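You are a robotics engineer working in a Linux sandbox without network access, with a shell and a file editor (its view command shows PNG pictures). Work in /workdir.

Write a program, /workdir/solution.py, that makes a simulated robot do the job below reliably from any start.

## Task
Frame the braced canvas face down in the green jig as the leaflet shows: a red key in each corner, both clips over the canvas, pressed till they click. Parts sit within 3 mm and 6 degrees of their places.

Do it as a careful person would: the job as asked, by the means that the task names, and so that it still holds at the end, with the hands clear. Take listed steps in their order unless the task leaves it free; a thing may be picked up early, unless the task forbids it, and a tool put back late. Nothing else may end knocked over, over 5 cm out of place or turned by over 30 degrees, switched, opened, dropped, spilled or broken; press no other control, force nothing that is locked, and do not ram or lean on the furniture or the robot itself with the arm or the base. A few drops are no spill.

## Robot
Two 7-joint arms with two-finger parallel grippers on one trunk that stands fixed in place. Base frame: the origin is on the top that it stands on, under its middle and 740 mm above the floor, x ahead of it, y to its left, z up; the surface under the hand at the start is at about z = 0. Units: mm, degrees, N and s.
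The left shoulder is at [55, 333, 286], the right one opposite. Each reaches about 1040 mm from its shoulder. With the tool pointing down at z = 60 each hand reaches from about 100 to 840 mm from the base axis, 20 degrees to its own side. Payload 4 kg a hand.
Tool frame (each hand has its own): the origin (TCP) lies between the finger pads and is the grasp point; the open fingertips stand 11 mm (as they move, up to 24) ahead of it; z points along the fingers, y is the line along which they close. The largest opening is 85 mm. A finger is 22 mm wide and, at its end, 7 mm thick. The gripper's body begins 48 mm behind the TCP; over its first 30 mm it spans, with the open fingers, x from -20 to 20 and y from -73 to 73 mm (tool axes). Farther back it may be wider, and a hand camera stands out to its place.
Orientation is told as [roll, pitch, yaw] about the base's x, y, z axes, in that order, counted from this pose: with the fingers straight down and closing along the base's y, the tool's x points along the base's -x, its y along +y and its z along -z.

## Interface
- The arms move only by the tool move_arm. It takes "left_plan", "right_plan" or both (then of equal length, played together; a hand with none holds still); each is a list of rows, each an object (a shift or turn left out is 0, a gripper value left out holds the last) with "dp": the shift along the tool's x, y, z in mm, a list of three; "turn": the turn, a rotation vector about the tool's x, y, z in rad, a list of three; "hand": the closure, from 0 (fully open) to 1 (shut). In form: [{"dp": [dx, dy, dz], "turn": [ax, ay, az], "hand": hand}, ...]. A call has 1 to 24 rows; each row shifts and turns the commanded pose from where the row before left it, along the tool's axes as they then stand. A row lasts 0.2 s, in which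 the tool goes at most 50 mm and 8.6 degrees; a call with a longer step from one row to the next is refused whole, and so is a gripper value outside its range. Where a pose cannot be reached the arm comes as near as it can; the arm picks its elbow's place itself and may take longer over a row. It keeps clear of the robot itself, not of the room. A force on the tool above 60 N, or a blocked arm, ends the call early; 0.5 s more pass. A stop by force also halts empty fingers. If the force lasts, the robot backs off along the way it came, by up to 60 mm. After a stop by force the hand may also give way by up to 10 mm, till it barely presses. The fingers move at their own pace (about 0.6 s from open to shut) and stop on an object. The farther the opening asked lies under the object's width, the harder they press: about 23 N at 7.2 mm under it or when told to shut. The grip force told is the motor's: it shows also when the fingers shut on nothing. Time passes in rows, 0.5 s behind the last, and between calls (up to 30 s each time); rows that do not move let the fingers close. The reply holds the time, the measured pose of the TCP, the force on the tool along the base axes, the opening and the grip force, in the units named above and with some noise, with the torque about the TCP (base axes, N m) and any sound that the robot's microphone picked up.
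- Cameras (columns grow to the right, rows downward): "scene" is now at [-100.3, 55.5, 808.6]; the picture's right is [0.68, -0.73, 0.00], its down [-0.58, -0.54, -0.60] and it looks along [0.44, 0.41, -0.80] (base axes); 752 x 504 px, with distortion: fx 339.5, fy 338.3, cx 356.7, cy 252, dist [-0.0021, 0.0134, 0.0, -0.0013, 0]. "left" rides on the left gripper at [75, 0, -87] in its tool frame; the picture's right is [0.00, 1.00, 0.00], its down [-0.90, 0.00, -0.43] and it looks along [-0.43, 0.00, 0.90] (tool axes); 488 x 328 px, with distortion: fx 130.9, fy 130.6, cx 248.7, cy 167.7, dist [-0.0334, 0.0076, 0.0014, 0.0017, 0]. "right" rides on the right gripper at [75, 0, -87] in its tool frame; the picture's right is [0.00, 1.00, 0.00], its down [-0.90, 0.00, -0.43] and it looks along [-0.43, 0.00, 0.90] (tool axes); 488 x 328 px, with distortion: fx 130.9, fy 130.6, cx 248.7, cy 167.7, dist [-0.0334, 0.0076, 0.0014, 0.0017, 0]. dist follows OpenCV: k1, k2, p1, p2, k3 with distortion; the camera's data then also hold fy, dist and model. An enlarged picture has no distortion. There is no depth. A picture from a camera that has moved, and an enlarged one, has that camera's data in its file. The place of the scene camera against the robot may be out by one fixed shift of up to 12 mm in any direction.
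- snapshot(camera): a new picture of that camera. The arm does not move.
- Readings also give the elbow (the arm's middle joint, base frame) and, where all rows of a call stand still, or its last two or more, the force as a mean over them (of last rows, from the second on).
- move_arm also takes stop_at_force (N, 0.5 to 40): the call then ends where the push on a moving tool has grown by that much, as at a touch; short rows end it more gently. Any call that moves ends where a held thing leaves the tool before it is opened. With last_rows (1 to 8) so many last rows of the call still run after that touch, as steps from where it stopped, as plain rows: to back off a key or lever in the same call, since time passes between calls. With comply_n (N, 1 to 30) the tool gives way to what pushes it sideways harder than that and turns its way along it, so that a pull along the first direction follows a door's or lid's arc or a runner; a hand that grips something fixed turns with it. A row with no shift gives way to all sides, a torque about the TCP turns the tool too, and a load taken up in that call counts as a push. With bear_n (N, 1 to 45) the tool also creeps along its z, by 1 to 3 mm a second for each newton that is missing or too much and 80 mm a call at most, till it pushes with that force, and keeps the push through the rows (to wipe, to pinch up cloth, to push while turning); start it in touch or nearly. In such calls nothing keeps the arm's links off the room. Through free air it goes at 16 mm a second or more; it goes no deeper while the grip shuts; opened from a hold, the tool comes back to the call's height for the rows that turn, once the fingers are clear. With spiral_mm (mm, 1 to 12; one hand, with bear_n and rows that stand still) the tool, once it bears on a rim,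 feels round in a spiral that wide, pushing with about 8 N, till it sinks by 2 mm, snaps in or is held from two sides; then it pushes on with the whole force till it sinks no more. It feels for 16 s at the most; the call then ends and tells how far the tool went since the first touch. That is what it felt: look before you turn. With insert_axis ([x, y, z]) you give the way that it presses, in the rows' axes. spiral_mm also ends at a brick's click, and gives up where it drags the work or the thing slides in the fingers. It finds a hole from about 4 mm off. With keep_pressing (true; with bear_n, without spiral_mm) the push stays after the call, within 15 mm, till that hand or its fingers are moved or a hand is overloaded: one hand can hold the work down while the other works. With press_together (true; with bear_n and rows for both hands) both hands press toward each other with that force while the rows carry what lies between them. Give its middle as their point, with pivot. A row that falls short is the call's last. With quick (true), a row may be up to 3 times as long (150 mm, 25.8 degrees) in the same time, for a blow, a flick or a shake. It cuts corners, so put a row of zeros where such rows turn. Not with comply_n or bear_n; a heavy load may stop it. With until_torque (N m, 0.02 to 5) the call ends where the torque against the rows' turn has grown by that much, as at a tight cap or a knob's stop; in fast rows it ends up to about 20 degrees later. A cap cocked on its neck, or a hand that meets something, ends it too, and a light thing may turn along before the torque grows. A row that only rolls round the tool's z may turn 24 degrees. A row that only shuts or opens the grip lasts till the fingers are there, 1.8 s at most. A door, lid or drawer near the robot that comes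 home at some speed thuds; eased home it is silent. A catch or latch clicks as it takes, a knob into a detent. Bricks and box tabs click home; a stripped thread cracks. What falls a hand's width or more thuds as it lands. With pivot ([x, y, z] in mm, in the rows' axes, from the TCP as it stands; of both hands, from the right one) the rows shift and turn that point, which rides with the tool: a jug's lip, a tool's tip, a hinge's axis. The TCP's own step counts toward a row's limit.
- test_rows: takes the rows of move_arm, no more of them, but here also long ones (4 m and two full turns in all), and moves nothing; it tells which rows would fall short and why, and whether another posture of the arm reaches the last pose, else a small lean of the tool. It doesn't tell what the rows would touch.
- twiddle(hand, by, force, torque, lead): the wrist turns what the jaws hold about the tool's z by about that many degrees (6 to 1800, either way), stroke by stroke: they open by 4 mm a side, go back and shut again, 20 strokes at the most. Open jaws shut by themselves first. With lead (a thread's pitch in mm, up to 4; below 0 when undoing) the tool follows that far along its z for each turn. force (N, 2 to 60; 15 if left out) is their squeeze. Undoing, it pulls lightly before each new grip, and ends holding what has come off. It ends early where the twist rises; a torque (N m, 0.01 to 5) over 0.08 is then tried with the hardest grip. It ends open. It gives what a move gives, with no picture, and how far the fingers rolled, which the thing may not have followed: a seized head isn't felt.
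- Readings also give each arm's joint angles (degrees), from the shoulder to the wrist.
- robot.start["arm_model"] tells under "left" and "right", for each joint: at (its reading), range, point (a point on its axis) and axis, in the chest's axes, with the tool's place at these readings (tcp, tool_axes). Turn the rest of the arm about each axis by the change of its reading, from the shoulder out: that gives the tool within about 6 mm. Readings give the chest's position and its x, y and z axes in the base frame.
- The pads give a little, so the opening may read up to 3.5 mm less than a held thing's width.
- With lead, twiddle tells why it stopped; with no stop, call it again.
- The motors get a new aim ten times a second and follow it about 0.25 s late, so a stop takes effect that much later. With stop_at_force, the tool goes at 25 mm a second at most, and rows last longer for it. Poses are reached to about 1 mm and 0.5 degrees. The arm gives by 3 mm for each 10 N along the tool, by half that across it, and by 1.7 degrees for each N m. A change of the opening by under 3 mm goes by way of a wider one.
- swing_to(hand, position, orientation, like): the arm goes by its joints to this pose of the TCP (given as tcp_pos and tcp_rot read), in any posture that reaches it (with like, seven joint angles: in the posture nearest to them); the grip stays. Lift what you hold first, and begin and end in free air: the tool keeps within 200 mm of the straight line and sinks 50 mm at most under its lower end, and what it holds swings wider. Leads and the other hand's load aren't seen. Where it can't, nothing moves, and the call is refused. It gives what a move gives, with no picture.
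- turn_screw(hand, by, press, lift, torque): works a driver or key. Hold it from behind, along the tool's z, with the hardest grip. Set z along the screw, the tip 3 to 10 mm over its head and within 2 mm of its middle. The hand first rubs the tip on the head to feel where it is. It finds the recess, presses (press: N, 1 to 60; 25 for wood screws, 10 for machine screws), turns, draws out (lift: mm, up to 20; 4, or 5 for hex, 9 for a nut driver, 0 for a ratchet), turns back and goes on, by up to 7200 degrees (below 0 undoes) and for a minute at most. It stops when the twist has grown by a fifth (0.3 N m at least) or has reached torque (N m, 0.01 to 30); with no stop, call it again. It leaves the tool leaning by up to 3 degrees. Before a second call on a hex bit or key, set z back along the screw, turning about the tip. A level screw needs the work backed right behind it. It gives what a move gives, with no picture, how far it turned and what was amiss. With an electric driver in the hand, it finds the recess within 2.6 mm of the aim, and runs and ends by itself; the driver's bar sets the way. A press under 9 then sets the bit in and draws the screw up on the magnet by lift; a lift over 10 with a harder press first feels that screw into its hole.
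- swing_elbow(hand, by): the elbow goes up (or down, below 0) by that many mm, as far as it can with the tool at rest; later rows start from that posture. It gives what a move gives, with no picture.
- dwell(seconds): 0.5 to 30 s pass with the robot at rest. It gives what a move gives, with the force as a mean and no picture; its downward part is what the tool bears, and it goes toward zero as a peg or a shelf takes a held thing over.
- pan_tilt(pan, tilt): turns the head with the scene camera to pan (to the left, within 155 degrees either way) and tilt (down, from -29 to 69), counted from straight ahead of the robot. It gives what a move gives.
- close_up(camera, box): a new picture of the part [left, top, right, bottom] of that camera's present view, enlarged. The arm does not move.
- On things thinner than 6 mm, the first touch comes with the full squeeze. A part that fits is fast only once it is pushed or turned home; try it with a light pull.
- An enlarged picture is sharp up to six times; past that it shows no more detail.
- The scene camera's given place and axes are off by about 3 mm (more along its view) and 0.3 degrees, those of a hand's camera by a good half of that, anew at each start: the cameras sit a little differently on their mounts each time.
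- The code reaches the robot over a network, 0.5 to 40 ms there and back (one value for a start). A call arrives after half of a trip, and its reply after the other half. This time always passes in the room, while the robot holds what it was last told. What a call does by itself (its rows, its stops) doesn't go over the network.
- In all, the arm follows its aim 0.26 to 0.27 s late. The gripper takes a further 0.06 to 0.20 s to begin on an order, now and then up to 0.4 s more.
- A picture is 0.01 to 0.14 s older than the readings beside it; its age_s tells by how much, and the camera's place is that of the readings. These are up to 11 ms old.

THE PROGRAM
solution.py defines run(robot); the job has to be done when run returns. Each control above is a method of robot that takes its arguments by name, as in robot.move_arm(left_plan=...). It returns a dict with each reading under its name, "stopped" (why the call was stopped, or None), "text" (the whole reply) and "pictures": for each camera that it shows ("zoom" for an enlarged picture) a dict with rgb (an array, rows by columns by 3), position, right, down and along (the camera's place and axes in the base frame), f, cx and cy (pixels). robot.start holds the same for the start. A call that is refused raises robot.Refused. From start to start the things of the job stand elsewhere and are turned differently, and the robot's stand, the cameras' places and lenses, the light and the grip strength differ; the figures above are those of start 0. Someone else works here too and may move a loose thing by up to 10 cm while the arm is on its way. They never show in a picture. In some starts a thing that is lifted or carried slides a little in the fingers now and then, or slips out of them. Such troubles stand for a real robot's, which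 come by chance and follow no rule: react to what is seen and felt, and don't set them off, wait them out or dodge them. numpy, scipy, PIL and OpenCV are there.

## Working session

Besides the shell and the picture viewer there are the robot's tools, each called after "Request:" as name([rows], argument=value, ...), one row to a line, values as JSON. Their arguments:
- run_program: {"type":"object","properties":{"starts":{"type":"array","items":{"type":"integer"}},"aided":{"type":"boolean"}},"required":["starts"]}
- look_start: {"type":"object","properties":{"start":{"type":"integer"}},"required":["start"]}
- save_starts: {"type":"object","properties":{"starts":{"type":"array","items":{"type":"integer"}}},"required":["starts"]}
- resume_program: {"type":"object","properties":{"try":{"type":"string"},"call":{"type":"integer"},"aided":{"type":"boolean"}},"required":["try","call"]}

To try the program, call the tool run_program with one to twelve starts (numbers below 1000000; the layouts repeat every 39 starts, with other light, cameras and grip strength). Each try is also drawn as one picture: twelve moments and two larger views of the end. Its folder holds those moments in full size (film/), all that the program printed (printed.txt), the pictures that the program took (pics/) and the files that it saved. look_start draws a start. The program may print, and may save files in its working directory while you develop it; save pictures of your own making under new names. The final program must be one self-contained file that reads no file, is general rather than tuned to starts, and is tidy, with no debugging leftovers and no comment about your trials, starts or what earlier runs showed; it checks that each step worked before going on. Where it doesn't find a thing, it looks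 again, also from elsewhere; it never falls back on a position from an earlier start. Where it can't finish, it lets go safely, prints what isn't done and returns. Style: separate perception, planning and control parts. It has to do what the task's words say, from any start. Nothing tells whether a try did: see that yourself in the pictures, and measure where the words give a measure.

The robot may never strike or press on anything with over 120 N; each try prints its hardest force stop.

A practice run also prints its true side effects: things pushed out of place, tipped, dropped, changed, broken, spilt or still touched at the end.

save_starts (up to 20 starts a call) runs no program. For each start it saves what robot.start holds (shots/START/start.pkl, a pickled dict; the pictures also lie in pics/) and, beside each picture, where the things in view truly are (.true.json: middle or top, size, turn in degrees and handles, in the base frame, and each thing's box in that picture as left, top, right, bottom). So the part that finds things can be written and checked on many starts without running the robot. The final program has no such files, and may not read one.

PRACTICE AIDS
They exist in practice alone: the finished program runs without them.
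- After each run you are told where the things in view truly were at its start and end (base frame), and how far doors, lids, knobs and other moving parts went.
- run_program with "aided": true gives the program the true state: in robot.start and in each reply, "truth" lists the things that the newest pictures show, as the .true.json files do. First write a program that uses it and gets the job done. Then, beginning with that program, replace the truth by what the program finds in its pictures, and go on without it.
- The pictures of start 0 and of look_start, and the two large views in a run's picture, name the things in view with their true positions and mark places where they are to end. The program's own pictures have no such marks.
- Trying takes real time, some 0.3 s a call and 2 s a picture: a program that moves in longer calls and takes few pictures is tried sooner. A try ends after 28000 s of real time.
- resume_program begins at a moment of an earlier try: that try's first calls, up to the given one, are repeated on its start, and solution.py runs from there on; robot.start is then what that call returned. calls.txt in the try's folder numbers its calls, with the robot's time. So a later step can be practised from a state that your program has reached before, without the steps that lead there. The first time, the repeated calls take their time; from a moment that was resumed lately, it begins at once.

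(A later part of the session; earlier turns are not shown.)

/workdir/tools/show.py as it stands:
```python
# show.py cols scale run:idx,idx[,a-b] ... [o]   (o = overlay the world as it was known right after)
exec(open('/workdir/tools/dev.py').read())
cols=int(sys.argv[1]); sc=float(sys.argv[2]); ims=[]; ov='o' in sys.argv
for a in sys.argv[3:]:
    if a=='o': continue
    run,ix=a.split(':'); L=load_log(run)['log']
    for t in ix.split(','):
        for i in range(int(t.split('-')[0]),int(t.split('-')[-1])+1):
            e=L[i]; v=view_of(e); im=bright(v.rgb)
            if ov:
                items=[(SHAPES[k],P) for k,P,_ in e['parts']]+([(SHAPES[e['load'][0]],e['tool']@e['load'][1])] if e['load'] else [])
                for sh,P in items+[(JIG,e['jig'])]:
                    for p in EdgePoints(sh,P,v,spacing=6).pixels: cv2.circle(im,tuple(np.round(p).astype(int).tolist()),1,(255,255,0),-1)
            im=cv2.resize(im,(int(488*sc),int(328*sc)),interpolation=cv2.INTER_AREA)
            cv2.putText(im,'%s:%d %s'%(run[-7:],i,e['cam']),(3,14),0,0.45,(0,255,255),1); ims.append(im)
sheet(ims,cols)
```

Request:
run_program(starts=[39,42,45,47,49,50,58,56])

```text
start 39: the program ran to its end; ended at 87 s after 61 calls; force stops 0; side effects: none; picture: runs/016_start39/film.png
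truly, at the start (base frame, mm): long frame moulding middle [237.0, 597.0, 15.0], turned -11.0 degrees; butterfly key middle [481.0, 654.0, 8.0], turned 114.0 degrees; short frame moulding middle [171.0, 206.0, 11.0], turned 172.0 degrees; butterfly key middle [323.0, 882.0, 8.0], turned -179.0 degrees; long frame moulding middle [503.0, 825.0, 15.0], turned -118.0 degrees; butterfly key middle [522.0, 615.0, 8.0], turned 102.0 degrees; short frame moulding middle [312.0, 133.0, 11.0], turned 178.0 degrees; butterfly key middle [454.0, 591.0, 8.0], turned -89.0 degrees; braced canvas middle [307.0, -17.0, 8.0], turned 165.0 degrees; canvas clip middle [339.0, 763.0, 8.0], turned 146.0 degrees; canvas clip middle [128.0, 690.0, 8.0], turned 46.0 degrees; square pot rim middle [230.0, -163.0, 9.0], turned -90.0 degrees; grooved post middle [264.0, -269.0, 79.0], turned 180.0 degrees; grooved post middle [206.0, -269.0, 79.0], turned 180.0 degrees; grooved post middle [264.0, -327.0, 79.0], turned 180.0 degrees; picture frame leaflet middle [605.0, 367.0, 133.0], turned -88.0 degrees
truly, at the end (base frame, mm): long frame moulding middle [237.0, 597.0, 15.0], turned -11.0 degrees; butterfly key middle [481.0, 654.0, 8.0], turned 114.0 degrees; short frame moulding middle [171.0, 206.0, 11.0], turned 172.0 degrees; butterfly key middle [323.0, 882.0, 8.0], turned -179.0 degrees; long frame moulding middle [503.0, 825.0, 15.0], turned -118.0 degrees; butterfly key middle [522.0, 615.0, 8.0], turned 102.0 degrees; short frame moulding middle [312.0, 133.0, 11.0], turned 178.0 degrees; butterfly key middle [454.0, 591.0, 8.0], turned -89.0 degrees; braced canvas middle [307.0, -17.0, 8.0], turned 165.0 degrees; canvas clip middle [339.0, 763.0, 8.0], turned 146.0 degrees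; canvas clip middle [128.0, 690.0, 8.0], turned 46.0 degrees
[  81| 61] FOUND 11 right 629.330932099117
[  81| 61] END real 196 cpu 53 pics 52

start 42: the program ran to its end; ended at 60 s after 37 calls; force stops 0; side effects: none; picture: runs/016_start42/film.png
truly, at the start (base frame, mm): long frame moulding middle [302.0, 198.0, 15.0], turned -14.0 degrees; butterfly key middle [266.0, 489.0, 8.0], turned 46.0 degrees; short frame moulding middle [380.0, -176.0, 11.0], turned -178.0 degrees; long frame moulding middle [300.0, 283.0, 15.0], turned 0.0 degrees; butterfly key middle [135.0, 87.0, 8.0], turned 164.0 degrees; short frame moulding middle [321.0, -249.0, 11.0], turned -174.0 degrees; butterfly key middle [297.0, 408.0, 8.0], turned 65.0 degrees; braced canvas middle [326.0, -420.0, 8.0], turned 9.0 degrees; canvas clip middle [135.0, 341.0, 8.0], turned -154.0 degrees; canvas clip middle [377.0, 434.0, 8.0], turned 20.0 degrees; picture frame leaflet middle [605.0, -46.0, 133.0], turned -88.0 degrees
truly, at the end (base frame, mm): long frame moulding middle [302.0, 198.0, 15.0], turned -14.0 degrees; butterfly key middle [266.0, 489.0, 8.0], turned 46.0 degrees; short frame moulding middle [380.0, -176.0, 11.0], turned -178.0 degrees; long frame moulding middle [300.0, 283.0, 15.0], turned 0.0 degrees; butterfly key middle [135.0, 87.0, 8.0], turned 164.0 degrees; short frame moulding middle [321.0, -249.0, 11.0], turned -174.0 degrees; butterfly key middle [297.0, 408.0, 8.0], turned 65.0 degrees; braced canvas middle [326.0, -420.0, 8.0], turned 9.0 degrees; canvas clip middle [135.0, 341.0, 8.0], turned -154.0 degrees; canvas clip middle [377.0, 434.0, 8.0], turned 20.0 degrees
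[  57| 37] FOUND 11 right 624.1604476402041
[  57| 37] END real 118 cpu 23 pics 28

start 45: the program ran to its end; ended at 166 s after 95 calls; force stops 0; side effects: none; picture: runs/016_start45/film.png
truly, at the start (base frame, mm): long frame moulding middle [197.0, 559.0, 15.0], turned 176.0 degrees; butterfly key middle [295.0, 760.0, 8.0], turned -10.0 degrees; short frame moulding middle [177.0, 162.0, 11.0], turned 180.0 degrees; butterfly key middle [61.0, 703.0, 8.0], turned 158.0 degrees; long frame moulding middle [276.0, 677.0, 15.0], turned -16.0 degrees; butterfly key middle [48.0, 792.0, 8.0], turned -62.0 degrees; short frame moulding middle [275.0, 77.0, 11.0], turned 170.0 degrees; butterfly key middle [345.0, 796.0, 8.0], turned -134.0 degrees; braced canvas middle [265.0, -63.0, 8.0], turned -12.0 degrees; canvas clip middle [290.0, 829.0, 8.0], turned 26.0 degrees; canvas clip middle [9.0, 630.0, 8.0], turned -141.0 degrees; picture frame leaflet middle [542.0, 345.0, 133.0], turned -99.0 degrees; square pot rim middle [180.0, -213.0, 9.0], turned -90.0 degrees; grooved post middle [214.0, -319.0, 79.0], turned 180.0 degrees
truly, at the end (base frame, mm): long frame moulding middle [197.0, 559.0, 15.0], turned 176.0 degrees; butterfly key middle [295.0, 760.0, 8.0], turned -10.0 degrees; short frame moulding middle [177.0, 162.0, 11.0], turned 180.0 degrees; butterfly key middle [61.0, 703.0, 8.0], turned 158.0 degrees; long frame moulding middle [276.0, 677.0, 15.0], turned -16.0 degrees; butterfly key middle [48.0, 792.0, 8.0], turned -62.0 degrees; short frame moulding middle [275.0, 77.0, 11.0], turned 170.0 degrees; butterfly key middle [345.0, 796.0, 8.0], turned -134.0 degrees; braced canvas middle [265.0, -63.0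, 8.0], turned -12.0 degrees; canvas clip middle [290.0, 829.0, 8.0], turned 26.0 degrees; canvas clip middle [9.0, 630.0, 8.0], turned -141.0 degrees; picture frame leaflet middle [542.0, 345.0, 133.0], turned -99.0 degrees
[ 166| 95] FOUND 10 right 640.0
[ 166| 95] END real 305 cpu 83 pics 71

start 47: the program ran to its end; ended at 59 s after 35 calls; force stops 0; side effects: none; picture: runs/016_start47/film.png
truly, at the start (base frame, mm): long frame moulding middle [300.0, 105.0, 15.0], turned 0.0 degrees; butterfly key middle [433.0, 236.0, 8.0], turned 127.0 degrees; short frame moulding middle [277.0, -293.0, 11.0], turned -173.0 degrees; butterfly key middle [442.0, 339.0, 8.0], turned 159.0 degrees; long frame moulding middle [240.0, 209.0, 15.0], turned 0.0 degrees; butterfly key middle [129.0, 281.0, 8.0], turned 30.0 degrees; short frame moulding middle [372.0, -386.0, 11.0], turned 180.0 degrees; butterfly key middle [319.0, 55.0, 8.0], turned 176.0 degrees; braced canvas middle [218.0, -523.0, 8.0], turned -1.0 degrees; canvas clip middle [224.0, 352.0, 8.0], turned 0.0 degrees; canvas clip middle [286.0, 361.0, 8.0], turned 6.0 degrees; picture frame leaflet middle [572.0, -49.0, 133.0], turned -94.0 degrees
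truly, at the end (base frame, mm): long frame moulding middle [300.0, 105.0, 15.0], turned 0.0 degrees; butterfly key middle [433.0, 236.0, 8.0], turned 127.0 degrees; short frame moulding middle [277.0, -293.0, 11.0], turned -173.0 degrees; butterfly key middle [442.0, 339.0, 8.0], turned 159.0 degrees; long frame moulding middle [240.0, 209.0, 15.0], turned 0.0 degrees; butterfly key middle [129.0, 281.0, 8.0], turned 30.0 degrees; short frame moulding middle [372.0, -386.0, 11.0], turned 180.0 degrees; butterfly key middle [319.0, 55.0, 8.0], turned 176.0 degrees; braced canvas middle [218.0, -523.0, 8.0], turned -1.0 degrees; canvas clip middle [224.0, 352.0, 8.0], turned 0.0 degrees; canvas clip middle [286.0, 361.0, 8.0], turned 6.0 degrees; square pot rim middle [230.0, -663.0, 9.0], turned -90.0 degrees; grooved post middle [206.0, -769.0, 79.0], turned 180.0 degrees; grooved post middle [264.0, -769.0, 79.0], turned 180.0 degrees; grooved post middle [206.0, -827.0, 79.0], turned 180.0 degrees; grooved post middle [264.0, -827.0, 79.0], turned 180.0 degrees
[  59| 35] FOUND 11 right 618.3340247169784
[  59| 35] END real 104 cpu 19 pics 27

start 49: the program ran to its end; ended at 71 s after 52 calls; force stops 0; side effects: none; picture: runs/016_start49/film.png
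truly, at the start (base frame, mm): long frame moulding middle [302.0, 276.0, 15.0], turned 1.0 degrees; butterfly key middle [289.0, 159.0, 8.0], turned -154.0 degrees; short frame moulding middle [178.0, -218.0, 11.0], turned 177.0 degrees; butterfly key middle [345.0, 355.0, 8.0], turned 171.0 degrees; long frame moulding middle [340.0, 528.0, 15.0], turned -167.0 degrees; butterfly key middle [177.0, 184.0, 8.0], turned -161.0 degrees; short frame moulding middle [245.0, -293.0, 11.0], turned -176.0 degrees; butterfly key middle [495.0, 332.0, 8.0], turned -64.0 degrees; braced canvas middle [255.0, -408.0, 8.0], turned -176.0 degrees; canvas clip middle [226.0, 349.0, 8.0], turned 170.0 degrees; canvas clip middle [281.0, 365.0, 8.0], turned 15.0 degrees; picture frame leaflet middle [585.0, 46.0, 133.0], turned -101.0 degrees
truly, at the end (base frame, mm): long frame moulding middle [302.0, 276.0, 15.0], turned 1.0 degrees; butterfly key middle [289.0, 159.0, 8.0], turned -154.0 degrees; short frame moulding middle [178.0, -218.0, 11.0], turned 177.0 degrees; butterfly key middle [345.0, 355.0, 8.0], turned 171.0 degrees; long frame moulding middle [340.0, 528.0, 15.0], turned -167.0 degrees; butterfly key middle [177.0, 184.0, 8.0], turned -161.0 degrees; short frame moulding middle [245.0, -293.0, 11.0], turned -176.0 degrees; butterfly key middle [495.0, 332.0, 8.0], turned -64.0 degrees; braced canvas middle [255.0, -408.0, 8.0], turned -176.0 degrees; canvas clip middle [226.0, 349.0, 8.0], turned 170.0 degrees; canvas clip middle [281.0, 365.0, 8.0], turned 15.0 degrees
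[  71| 52] FOUND 11 right 605.3995801954384
[  71| 52] END real 149 cpu 30 pics 41

start 50: the program ran to its end; ended at 46 s after 34 calls; force stops 0; side effects: none; picture: runs/016_start50/film.png
truly, at the start (base frame, mm): long frame moulding middle [301.0, 105.0, 15.0], turned 173.0 degrees; butterfly key middle [214.0, 377.0, 8.0], turned -57.0 degrees; short frame moulding middle [267.0, -277.0, 11.0], turned 179.0 degrees; butterfly key middle [96.0, 128.0, 8.0], turned 114.0 degrees; long frame moulding middle [324.0, 231.0, 15.0], turned -12.0 degrees; butterfly key middle [440.0, -10.0, 8.0], turned -115.0 degrees; short frame moulding middle [265.0, -345.0, 11.0], turned -180.0 degrees; butterfly key middle [352.0, 329.0, 8.0], turned 131.0 degrees; braced canvas middle [324.0, -510.0, 8.0], turned 173.0 degrees; canvas clip middle [259.0, 434.0, 8.0], turned -72.0 degrees; canvas clip middle [161.0, 343.0, 8.0], turned 135.0 degrees; picture frame leaflet middle [579.0, 5.0, 133.0], turned -95.0 degrees
truly, at the end (base frame, mm): long frame moulding middle [301.0, 105.0, 15.0], turned 173.0 degrees; butterfly key middle [214.0, 377.0, 8.0], turned -57.0 degrees; short frame moulding middle [267.0, -277.0, 11.0], turned 179.0 degrees; butterfly key middle [96.0, 128.0, 8.0], turned 114.0 degrees; long frame moulding middle [324.0, 231.0, 15.0], turned -12.0 degrees; butterfly key middle [440.0, -10.0, 8.0], turned -115.0 degrees; short frame moulding middle [265.0, -345.0, 11.0], turned -180.0 degrees; butterfly key middle [352.0, 329.0, 8.0], turned 131.0 degrees; braced canvas middle [324.0, -510.0, 8.0], turned 173.0 degrees; canvas clip middle [259.0, 434.0, 8.0], turned -72.0 degrees; canvas clip middle [161.0, 343.0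, 8.0], turned 135.0 degrees; picture frame leaflet middle [579.0, 5.0, 133.0], turned -95.0 degrees
[  29| 21] FOUND 11 right 612.9419097352709
[  46| 34] END real 99 cpu 18 pics 28

start 58: the program ran to its end; ended at 66 s after 45 calls; force stops 0; side effects: none; picture: runs/016_start58/film.png
truly, at the start (base frame, mm): long frame moulding middle [295.0, 111.0, 15.0], turned 1.0 degrees; butterfly key middle [280.0, 60.0, 8.0], turned -148.0 degrees; short frame moulding middle [385.0, -312.0, 11.0], turned 179.0 degrees; butterfly key middle [68.0, 179.0, 8.0], turned -111.0 degrees; long frame moulding middle [244.0, 186.0, 15.0], turned -3.0 degrees; butterfly key middle [193.0, 400.0, 8.0], turned 157.0 degrees; short frame moulding middle [326.0, -381.0, 11.0], turned 180.0 degrees; butterfly key middle [176.0, 267.0, 8.0], turned -178.0 degrees; braced canvas middle [307.0, -507.0, 8.0], turned 170.0 degrees; canvas clip middle [117.0, -14.0, 8.0], turned 62.0 degrees; canvas clip middle [461.0, 306.0, 8.0], turned -33.0 degrees; picture frame leaflet middle [609.0, -30.0, 133.0], turned -88.0 degrees; grooved post middle [264.0, -769.0, 79.0], turned 180.0 degrees; square pot rim middle [230.0, -663.0, 9.0], turned -90.0 degrees; grooved post middle [206.0, -769.0, 79.0], turned 180.0 degrees; grooved post middle [264.0, -827.0, 79.0], turned 180.0 degrees
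truly, at the end (base frame, mm): long frame moulding middle [295.0, 111.0, 15.0], turned 1.0 degrees; butterfly key middle [280.0, 60.0, 8.0], turned -148.0 degrees; short frame moulding middle [385.0, -312.0, 11.0], turned 179.0 degrees; butterfly key middle [68.0, 179.0, 8.0], turned -111.0 degrees; long frame moulding middle [244.0, 186.0, 15.0], turned -3.0 degrees; butterfly key middle [193.0, 400.0, 8.0], turned 157.0 degrees; short frame moulding middle [326.0, -381.0, 11.0], turned 180.0 degrees; butterfly key middle [176.0, 267.0, 8.0], turned -178.0 degrees; braced canvas middle [307.0, -507.0, 8.0], turned 170.0 degrees; canvas clip middle [117.0, -14.0, 8.0], turned 62.0 degrees; canvas clip middle [461.0, 306.0, 8.0], turned -33.0 degrees; square pot rim middle [230.0, -663.0, 9.0], turned -90.0 degrees; grooved post middle [206.0, -769.0, 79.0], turned 180.0 degrees; grooved post middle [264.0, -769.0, 79.0], turned 180.0 degrees; grooved post middle [206.0, -827.0, 79.0], turned 180.0 degrees; grooved post middle [264.0, -827.0, 79.0], turned 180.0 degrees
[  64| 45] FOUND 11 right 614.7130445192616
[  64| 45] END real 129 cpu 24 pics 37

start 56: the program ran to its end; ended at 123 s after 59 calls; force stops 0; side effects: none; picture: runs/016_start56/film.png
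truly, at the start (base frame, mm): long frame moulding middle [262.0, 155.0, 15.0], turned -8.0 degrees; butterfly key middle [574.0, 195.0, 8.0], turned -20.0 degrees; short frame moulding middle [115.0, -182.0, 11.0], turned -42.0 degrees; butterfly key middle [34.0, 136.0, 8.0], turned 81.0 degrees; long frame moulding middle [274.0, 230.0, 15.0], turned 0.0 degrees; butterfly key middle [79.0, 35.0, 8.0], turned 13.0 degrees; short frame moulding middle [291.0, -328.0, 11.0], turned -175.0 degrees; butterfly key middle [406.0, 419.0, 8.0], turned 4.0 degrees; braced canvas middle [321.0, -453.0, 8.0], turned 6.0 degrees; canvas clip middle [184.0, 438.0, 8.0], turned -112.0 degrees; canvas clip middle [253.0, 378.0, 8.0], turned 68.0 degrees; picture frame leaflet middle [577.0, -111.0, 133.0], turned -97.0 degrees
truly, at the end (base frame, mm): long frame moulding middle [262.0, 155.0, 15.0], turned -8.0 degrees; butterfly key middle [574.0, 195.0, 8.0], turned -20.0 degrees; short frame moulding middle [115.0, -182.0, 11.0], turned -42.0 degrees; butterfly key middle [34.0, 136.0, 8.0], turned 81.0 degrees; long frame moulding middle [274.0, 230.0, 15.0], turned 0.0 degrees; butterfly key middle [79.0, 35.0, 8.0], turned 13.0 degrees; short frame moulding middle [291.0, -328.0, 11.0], turned -175.0 degrees; butterfly key middle [406.0, 419.0, 8.0], turned 4.0 degrees; braced canvas middle [321.0, -453.0, 8.0], turned 6.0 degrees; canvas clip middle [184.0, 438.0, 8.0], turned -112.0 degrees; canvas clip middle [253.0, 378.0, 8.0], turned 68.0 degrees; picture frame leaflet middle [577.0, -111.0, 133.0], turned -97.0 degrees
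[ 123| 59] FOUND 10 right 640.0
[ 123| 59] END real 192 cpu 41 pics 38
```

```bash
cd /workdir; grep -v "moulding OK\|canvas OK" runs/016_start45/trace.txt | cut -c1-130; echo; grep -v "moulding OK\|canvas OK" runs/016_start56/trace.txt | cut -c1-130; grep -h "rec clip\|rec key" runs/016_start*/trace.txt | awk '{print $(NF-11),$(NF-10),$(NF-1)}' | cut -d/ -f1 | sort | awk '{a[$1" "$2]=a[$1" "$2]" "$3} END{for(k in a)print k,a[k]}'; grep -h mount runs/016*/trace.txt
```

```text
[   0|  2] jig score 0.62
[   0|  2] leaflet score 0.71
[   0|  2] room (241.1 342.7 0.0|-89.8) leaf (446.3 354.9 0.0|-100.2) -588 440 -368
[   2|  9]   rec long moulding NO (420.2 381.4 0.0|80.8) d (5.6 -3.4 0.0|0.3) 0.29/56 0.29/26 3..7
[   2| 11]   rec long moulding NO (419.3 377.6 0.0|80.8) d (1.7 -3.1 0.0|0.3) 0.34/98 0.33/76 [8, 9]
[   2| 11]   rec long moulding NO (417.3 363.2 0.0|80.8) d (5.4 -3.4 0.0|0.3) 0.30/55 0.31/28 3..7
[   2| 13]   rec long moulding NO (415.0 351.4 0.0|80.8) d (-6.6 -3.1 0.0|0.3) 0.38/82 0.32/82 [10, 11]
[   2| 14]   rec key OK (46.7 775.8 0.0|-63.6) d (1.6 -2.6 0.0|0.4) 0.79/28 [12]
[   2| 15]   rec key OK (60.2 688.3 0.0|-20.7) d (-1.3 -3.5 0.0|-8.1) 0.76/30 [13]
[   2| 16]   rec clip OK (2.0 624.3 0.0|-138.4) d (-1.2 0.2 0.0|-0.0) 0.72/87 [14]
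[   2| 17]   rec clip NO (88.6 -33.3 0.0|100.9) d (-0.4 -0.9 0.0|5.8) 0.40/65 [15]
[  29| 22]   rec long moulding NO (405.2 288.5 0.0|80.8) d (2.7 -3.4 0.0|0.3) 0.34/80 0.32/135 3..18
[  29| 24]   rec long moulding NO (404.2 284.4 0.0|80.8) d (-1.5 -3.1 0.0|0.3) 0.37/81 0.30/68 [19, 20]
[  29| 24]   rec long moulding NO (407.2 301.0 0.0|80.8) d (-2.8 -3.4 0.0|0.3) 0.36/83 0.30/127 3..18
[  29| 26]   rec long moulding NO (407.1 302.3 0.0|80.8) d (-1.6 -3.2 0.0|0.3) 0.37/84 0.29/73 [21, 22]
[  29| 26]   rec long moulding NO (679.9 -134.4 0.0|-89.7) d (1.8 -2.2 0.0|0.0) 0.37/23 0.41/41 3..18
[  29| 28]   rec long moulding NO (679.7 -132.9 0.0|-89.8) d (0.3 -2.3 0.0|0.0) 0.37/56 0.44/53 [23, 24]
[  29| 28]   rec long moulding NO (680.0 -162.4 0.0|-89.7) d (5.8 -2.2 0.0|0.0) 0.30/27 0.45/26 3..18
[  29| 30]   rec long moulding NO (679.8 -155.0 0.0|-89.8) d (-1.6 -2.3 0.0|-0.0) 0.38/54 0.44/52 [25, 26]
[  29| 30]   rec long moulding NO (679.8 -117.1 0.0|-89.7) d (2.5 -2.2 0.0|0.0) 0.36/23 0.42/41 3..18
[  29| 32]   rec long moulding NO (679.7 -116.3 0.0|-89.8) d (1.8 -2.3 0.0|0.0) 0.36/60 0.41/55 [27, 28]
[  29| 32]   rec long moulding NO (412.6 334.8 0.0|80.8) d (-2.1 -2.9 0.0|0.3) 0.35/106 0.34/86 3..18
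[  29| 34]   rec long moulding NO (413.2 339.7 0.0|80.8) d (2.8 -2.6 0.0|0.3) 0.35/95 0.31/71 [29, 30]
[  42| 37]   rec long moulding NO (405.2 288.5 0.0|80.8) d (2.7 -3.4 0.0|0.3) 0.34/80 0.32/135 3..32
[  42| 39]   rec long moulding NO (399.9 286.7 0.0|80.6) d (0.1 1.4 0.0|0.1) 0.31/52 0.39/35 [33, 34]
[  42| 39]   rec long moulding NO (407.2 301.0 0.0|80.8) d (-2.8 -3.4 0.0|0.3) 0.36/83 0.30/127 3..32
[  42| 41]   rec long moulding NO (403.2 306.4 0.0|80.6) d (1.8 1.4 0.0|0.1) 0.31/60 0.54/11 [35, 36]
[  42| 41]   rec long moulding NO (679.9 -134.4 0.0|-89.7) d (1.8 -2.2 0.0|0.0) 0.37/23 0.41/41 3..32
[  42| 43]   rec long moulding NO (672.7 -140.6 0.0|-89.5) d (8.0 -9.3 0.0|0.3) 0.17/44 0.27/43 [37, 38]
[  42| 43]   rec long moulding NO (680.0 -162.4 0.0|-89.7) d (5.8 -2.2 0.0|0.0) 0.30/27 0.45/26 3..32
[  42| 45]   rec long moulding NO (673.0 -163.9 0.0|-89.5) d (7.4 -9.2 0.0|0.3) 0.17/44 0.28/42 [39, 40]
[  42| 45]   rec long moulding NO (679.8 -117.1 0.0|-89.7) d (2.5 -2.2 0.0|0.0) 0.36/23 0.42/41 3..32
[  42| 47]   rec long moulding NO (673.2 -122.0 0.0|-90.0) d (7.4 -8.8 0.0|-0.2) 0.16/44 0.25/43 [41, 42]
[  42| 47]   rec long moulding NO (412.6 334.8 0.0|80.8) d (-2.1 -2.9 0.0|0.3) 0.35/106 0.34/86 3..32
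[  42| 48]   rec long moulding NO (407.5 334.7 0.0|80.8) d (-3.1 2.2 0.0|0.3) 0.32/48 0.00/0 [43]
[  67| 60] mount (2.1 -2.8 1.9|-0.1 0.2 -0.1) score 0.86 jig (245.1 349.4 0.0|-89.9) 45..52
[  72| 61] see [170.6 514.2   0. ] 131 left
[  72| 63]   rec long moulding NO (198.2 560.4 0.0|175.9) d (5.5 -0.9 0.0|-1.8) 0.46/48 0.56/26 3..54
[  72| 65]   rec long moulding NO (408.5 309.2 0.0|80.8) d (1.9 -3.0 0.0|0.4) 0.36/85 0.31/121 3..54
[  72| 66]   rec long moulding NO (411.5 315.8 0.0|81.6) d (9.0 -4.8 0.0|1.2) 0.00/0 -0.01/20 [57]
[  72| 66]   rec long moulding NO (405.2 288.4 0.0|80.8) d (-0.8 -3.1 0.0|0.4) 0.34/80 0.32/135 3..54
[  72| 67]   rec long moulding NO (402.1 294.7 0.0|78.6) d (4.8 0.9 0.0|-1.8) 0.00/0 0.02/10 [58]
[  72| 67]   rec long moulding NO (412.6 334.6 0.0|80.8) d (3.5 -3.9 0.0|0.4) 0.35/106 0.34/86 3..54
[  72| 68]   rec long moulding NO (413.1 339.6 0.0|80.5) d (8.5 -3.6 0.0|0.1) 0.00/0 0.12/29 [59]
[  72| 68]   rec long moulding NO (679.9 -134.4 0.0|-89.7) d (1.8 -2.4 0.0|0.1) 0.37/23 0.41/41 3..54
[  72| 68]   rec long moulding NO (417.0 361.9 0.0|80.8) d (0.6 -2.9 0.0|0.4) 0.33/108 0.32/64 3..54
[  72| 69]   rec long moulding NO (421.2 368.1 0.0|80.9) d (7.4 -5.9 0.0|0.5) 0.00/0 0.27/36 [60]
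[  72| 69]   rec long moulding NO (679.8 -116.4 0.0|-89.8) d (1.8 -2.4 0.0|0.1) 0.35/23 0.42/41 3..54
[  72| 70]   rec key OK (343.7 792.5 0.0|46.8) d (-5.0 -3.3 0.0|8.1) 0.80/28 [61]
[  72| 71]   rec clip OK (294.5 815.2 0.0|24.5) d (0.9 1.9 0.0|-2.4) 0.63/79 [62]
[  88| 72] see [175.1 766.7   0. ] 27 left
[  88| 73]   rec long moulding NO (408.5 309.2 0.0|80.8) d (1.9 -3.0 0.0|0.4) 0.36/85 0.31/121 3..63
[  88| 73]   rec long moulding NO (405.2 288.4 0.0|80.8) d (-0.8 -3.1 0.0|0.4) 0.34/80 0.32/135 3..63
[  88| 73]   rec long moulding NO (412.6 334.6 0.0|80.8) d (3.5 -3.9 0.0|0.4) 0.35/106 0.34/86 3..63
[  88| 74]   rec key OK (294.8 759.0 0.0|-10.0) d (0.2 -0.0 0.0|2.8) 0.82/32 [64]
[ 102| 76] see [-65.5  -0.5   0. ] 14 left
[ 102| 77]   rec long moulding NO (408.5 309.2 0.0|80.8) d (1.9 -3.0 0.0|0.4) 0.36/85 0.31/121 3..65
[ 102| 78]   rec long moulding NO (398.7 308.7 0.0|78.6) d (-0.2 6.6 0.0|-1.8) 0.55/31 0.00/0 [66]
[ 102| 78]   rec long moulding NO (405.2 288.4 0.0|80.8) d (-0.8 -3.1 0.0|0.4) 0.34/80 0.32/135 3..65
[ 102| 79]   rec long moulding NO (395.8 292.5 0.0|78.8) d (1.6 6.8 0.0|-1.6) 0.52/30 0.00/0 [67]
[ 118| 82] see [ 67.9 -10.    0. ] 3 right
[ 128| 84] see [623.5 571.6   0. ] 30 left
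[ 128| 85]   rec long moulding NO (679.9 -134.4 0.0|-89.7) d (1.8 -2.4 0.0|0.1) 0.37/23 0.41/41 3..68
[ 128| 85]   rec long moulding NO (679.8 -116.4 0.0|-89.8) d (1.8 -2.4 0.0|0.1) 0.35/23 0.42/41 3..68
[ 128| 85]   route 4 0.4s
[ 147| 89] see [653.  233.4   0. ] 37 left
[ 147| 90]   rec long moulding NO (679.9 -134.5 0.0|-89.7) d (-1.1 -2.4 0.0|0.1) 0.40/28 0.41/41 3..69
[ 147| 91]   rec long moulding NO (681.4 -135.2 0.0|-89.5) d (-0.4 -0.8 0.0|0.3) 0.42/34 0.00/0 [70]
[ 158| 93] see [ 52.8 429.9   0. ] 1 left
[ 158| 93] see [654.2 277.2   0. ] 25 None
[ 164| 94] see [190.8 910.5   0. ] 1 left
[ 166| 95] see [480.8 911.7   0. ] 2 left
[ 166| 95] FOUND 10 right 640.0
[ 166| 95] END real 305 cpu 83 pics 71

[   0|  2] jig score 0.76
[   0|  2] leaflet score 0.74
[   0|  2] room (296.5 -50.8 0.0|-90.2) leaf (485.9 -101.9 0.0|-97.2) -600 440 -372
[   3|  9]   rec long moulding NO (260.2 225.0 0.0|-0.5) d (-1.6 2.5 0.0|2.1) 0.35/49 0.45/51 3..7
[   3| 11]   rec long moulding NO (268.2 225.2 0.0|-0.5) d (6.4 3.1 0.0|2.2) 0.45/59 0.43/57 [8, 9]
[   3| 11]   rec short moulding NO (301.2 224.6 0.0|-0.6) d (0.6 2.4 0.0|-1.8) 0.40/53 0.71/51 3..7
[   3| 13]   rec canvas NO (320.4 -451.7 0.0|5.8) d (-1.6 -1.6 0.0|0.4) 0.77/34 0.76/47 0.36/3 0.85/32 3..7
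[   3| 16]   rec key OK (37.2 135.8 0.0|-99.3) d (0.5 -0.6 0.0|-9.0) 0.81/28 [14]
[   3| 17]   rec key OK (81.0 34.8 0.0|12.0) d (-0.1 -0.8 0.0|-0.6) 0.54/26 [15]
[   3| 18]   rec key OK (574.4 192.1 0.0|-20.1) d (-4.8 -1.7 0.0|-7.0) 0.82/28 [16]
[   3| 19]   rec key OK (407.6 416.2 0.0|4.2) d (-2.3 2.0 0.0|17.3) 0.84/30 [17]
[   3| 20]   rec clip OK (266.1 371.0 0.0|67.3) d (-1.5 0.3 0.0|-7.9) 0.69/89 [18]
[  53| 39] mount (0.1 0.2 -0.3|-0.0 -0.1 -0.0) score 0.87 jig (294.8 -50.4 0.0|-89.9) 23..31
[  67| 42] see [ 153.  -539.8    0. ] 110 right
[  81| 45] see [136.5 461.2   0. ] 71 left
[  81| 48]   rec clip OK (173.3 441.7 0.0|-112.8) d (-0.4 0.5 0.0|-3.4) 0.66/99 [35]
[  94| 50] see [ 24.6 -23.    0. ] 3 left
[ 107| 54] see [ 679.5 -306.1    0. ] 45 right
[ 123| 58] see [675.   73.7   0. ] 20 left
[ 123| 59] see [707.8 -69.1   0. ] 24 None
[ 123| 59] FOUND 10 right 640.0
[ 123| 59] END real 192 cpu 41 pics 38
rec clip  0.19 0.40 0.62 0.63 0.64 0.66 0.66 0.67 0.68 0.69 0.69 0.70 0.71 0.71 0.72 0.72 0.74 0.75
rec key  0.54 0.58 0.67 0.68 0.73 0.74 0.74 0.76 0.76 0.76 0.76 0.77 0.79 0.79 0.79 0.79 0.80 0.81 0.81 0.81 0.81 0.82 0.82 0.82 0.82 0.83 0.84 0.84 0.85 0.85 0.86 0.87
[  64| 47] mount (1.0 0.7 0.8|-0.0 0.2 0.0) score 0.86 jig (295.1 400.2 0.0|-90.0) 32..39
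[  49| 31] mount (0.8 -0.0 -0.6|-0.0 -0.1 -0.0) score 0.88 jig (295.1 -0.2 0.0|-90.0) 15..23
[  67| 60] mount (2.1 -2.8 1.9|-0.1 0.2 -0.1) score 0.86 jig (245.1 349.4 0.0|-89.9) 45..52
[  46| 32] mount (-0.3 -0.6 -5.4|-0.1 0.1 0.1) score 0.86 jig (295.1 -99.9 0.0|-90.1) 17..25
[  62| 48] mount (-0.6 -2.2 0.3|0.0 -0.2 -0.0) score 0.88 jig (295.0 -0.8 0.0|-90.2) 30..38
[  46| 34] mount (1.0 1.0 1.7|0.0 -0.0 -0.1) score 0.88 jig (295.0 -100.3 0.0|-89.9) 19..27
[  53| 39] mount (0.1 0.2 -0.3|-0.0 -0.1 -0.0) score 0.87 jig (294.8 -50.4 0.0|-89.9) 23..31
[  51| 38] mount (0.2 -1.3 2.5|0.0 0.1 0.0) score 0.87 jig (294.2 -99.9 0.0|-90.2) 23..31
```

```bash
cd /workdir; python3 tools/show.py 3 1 016_start45:53-56 016_start56:8,9
```

```text
(no output)
```

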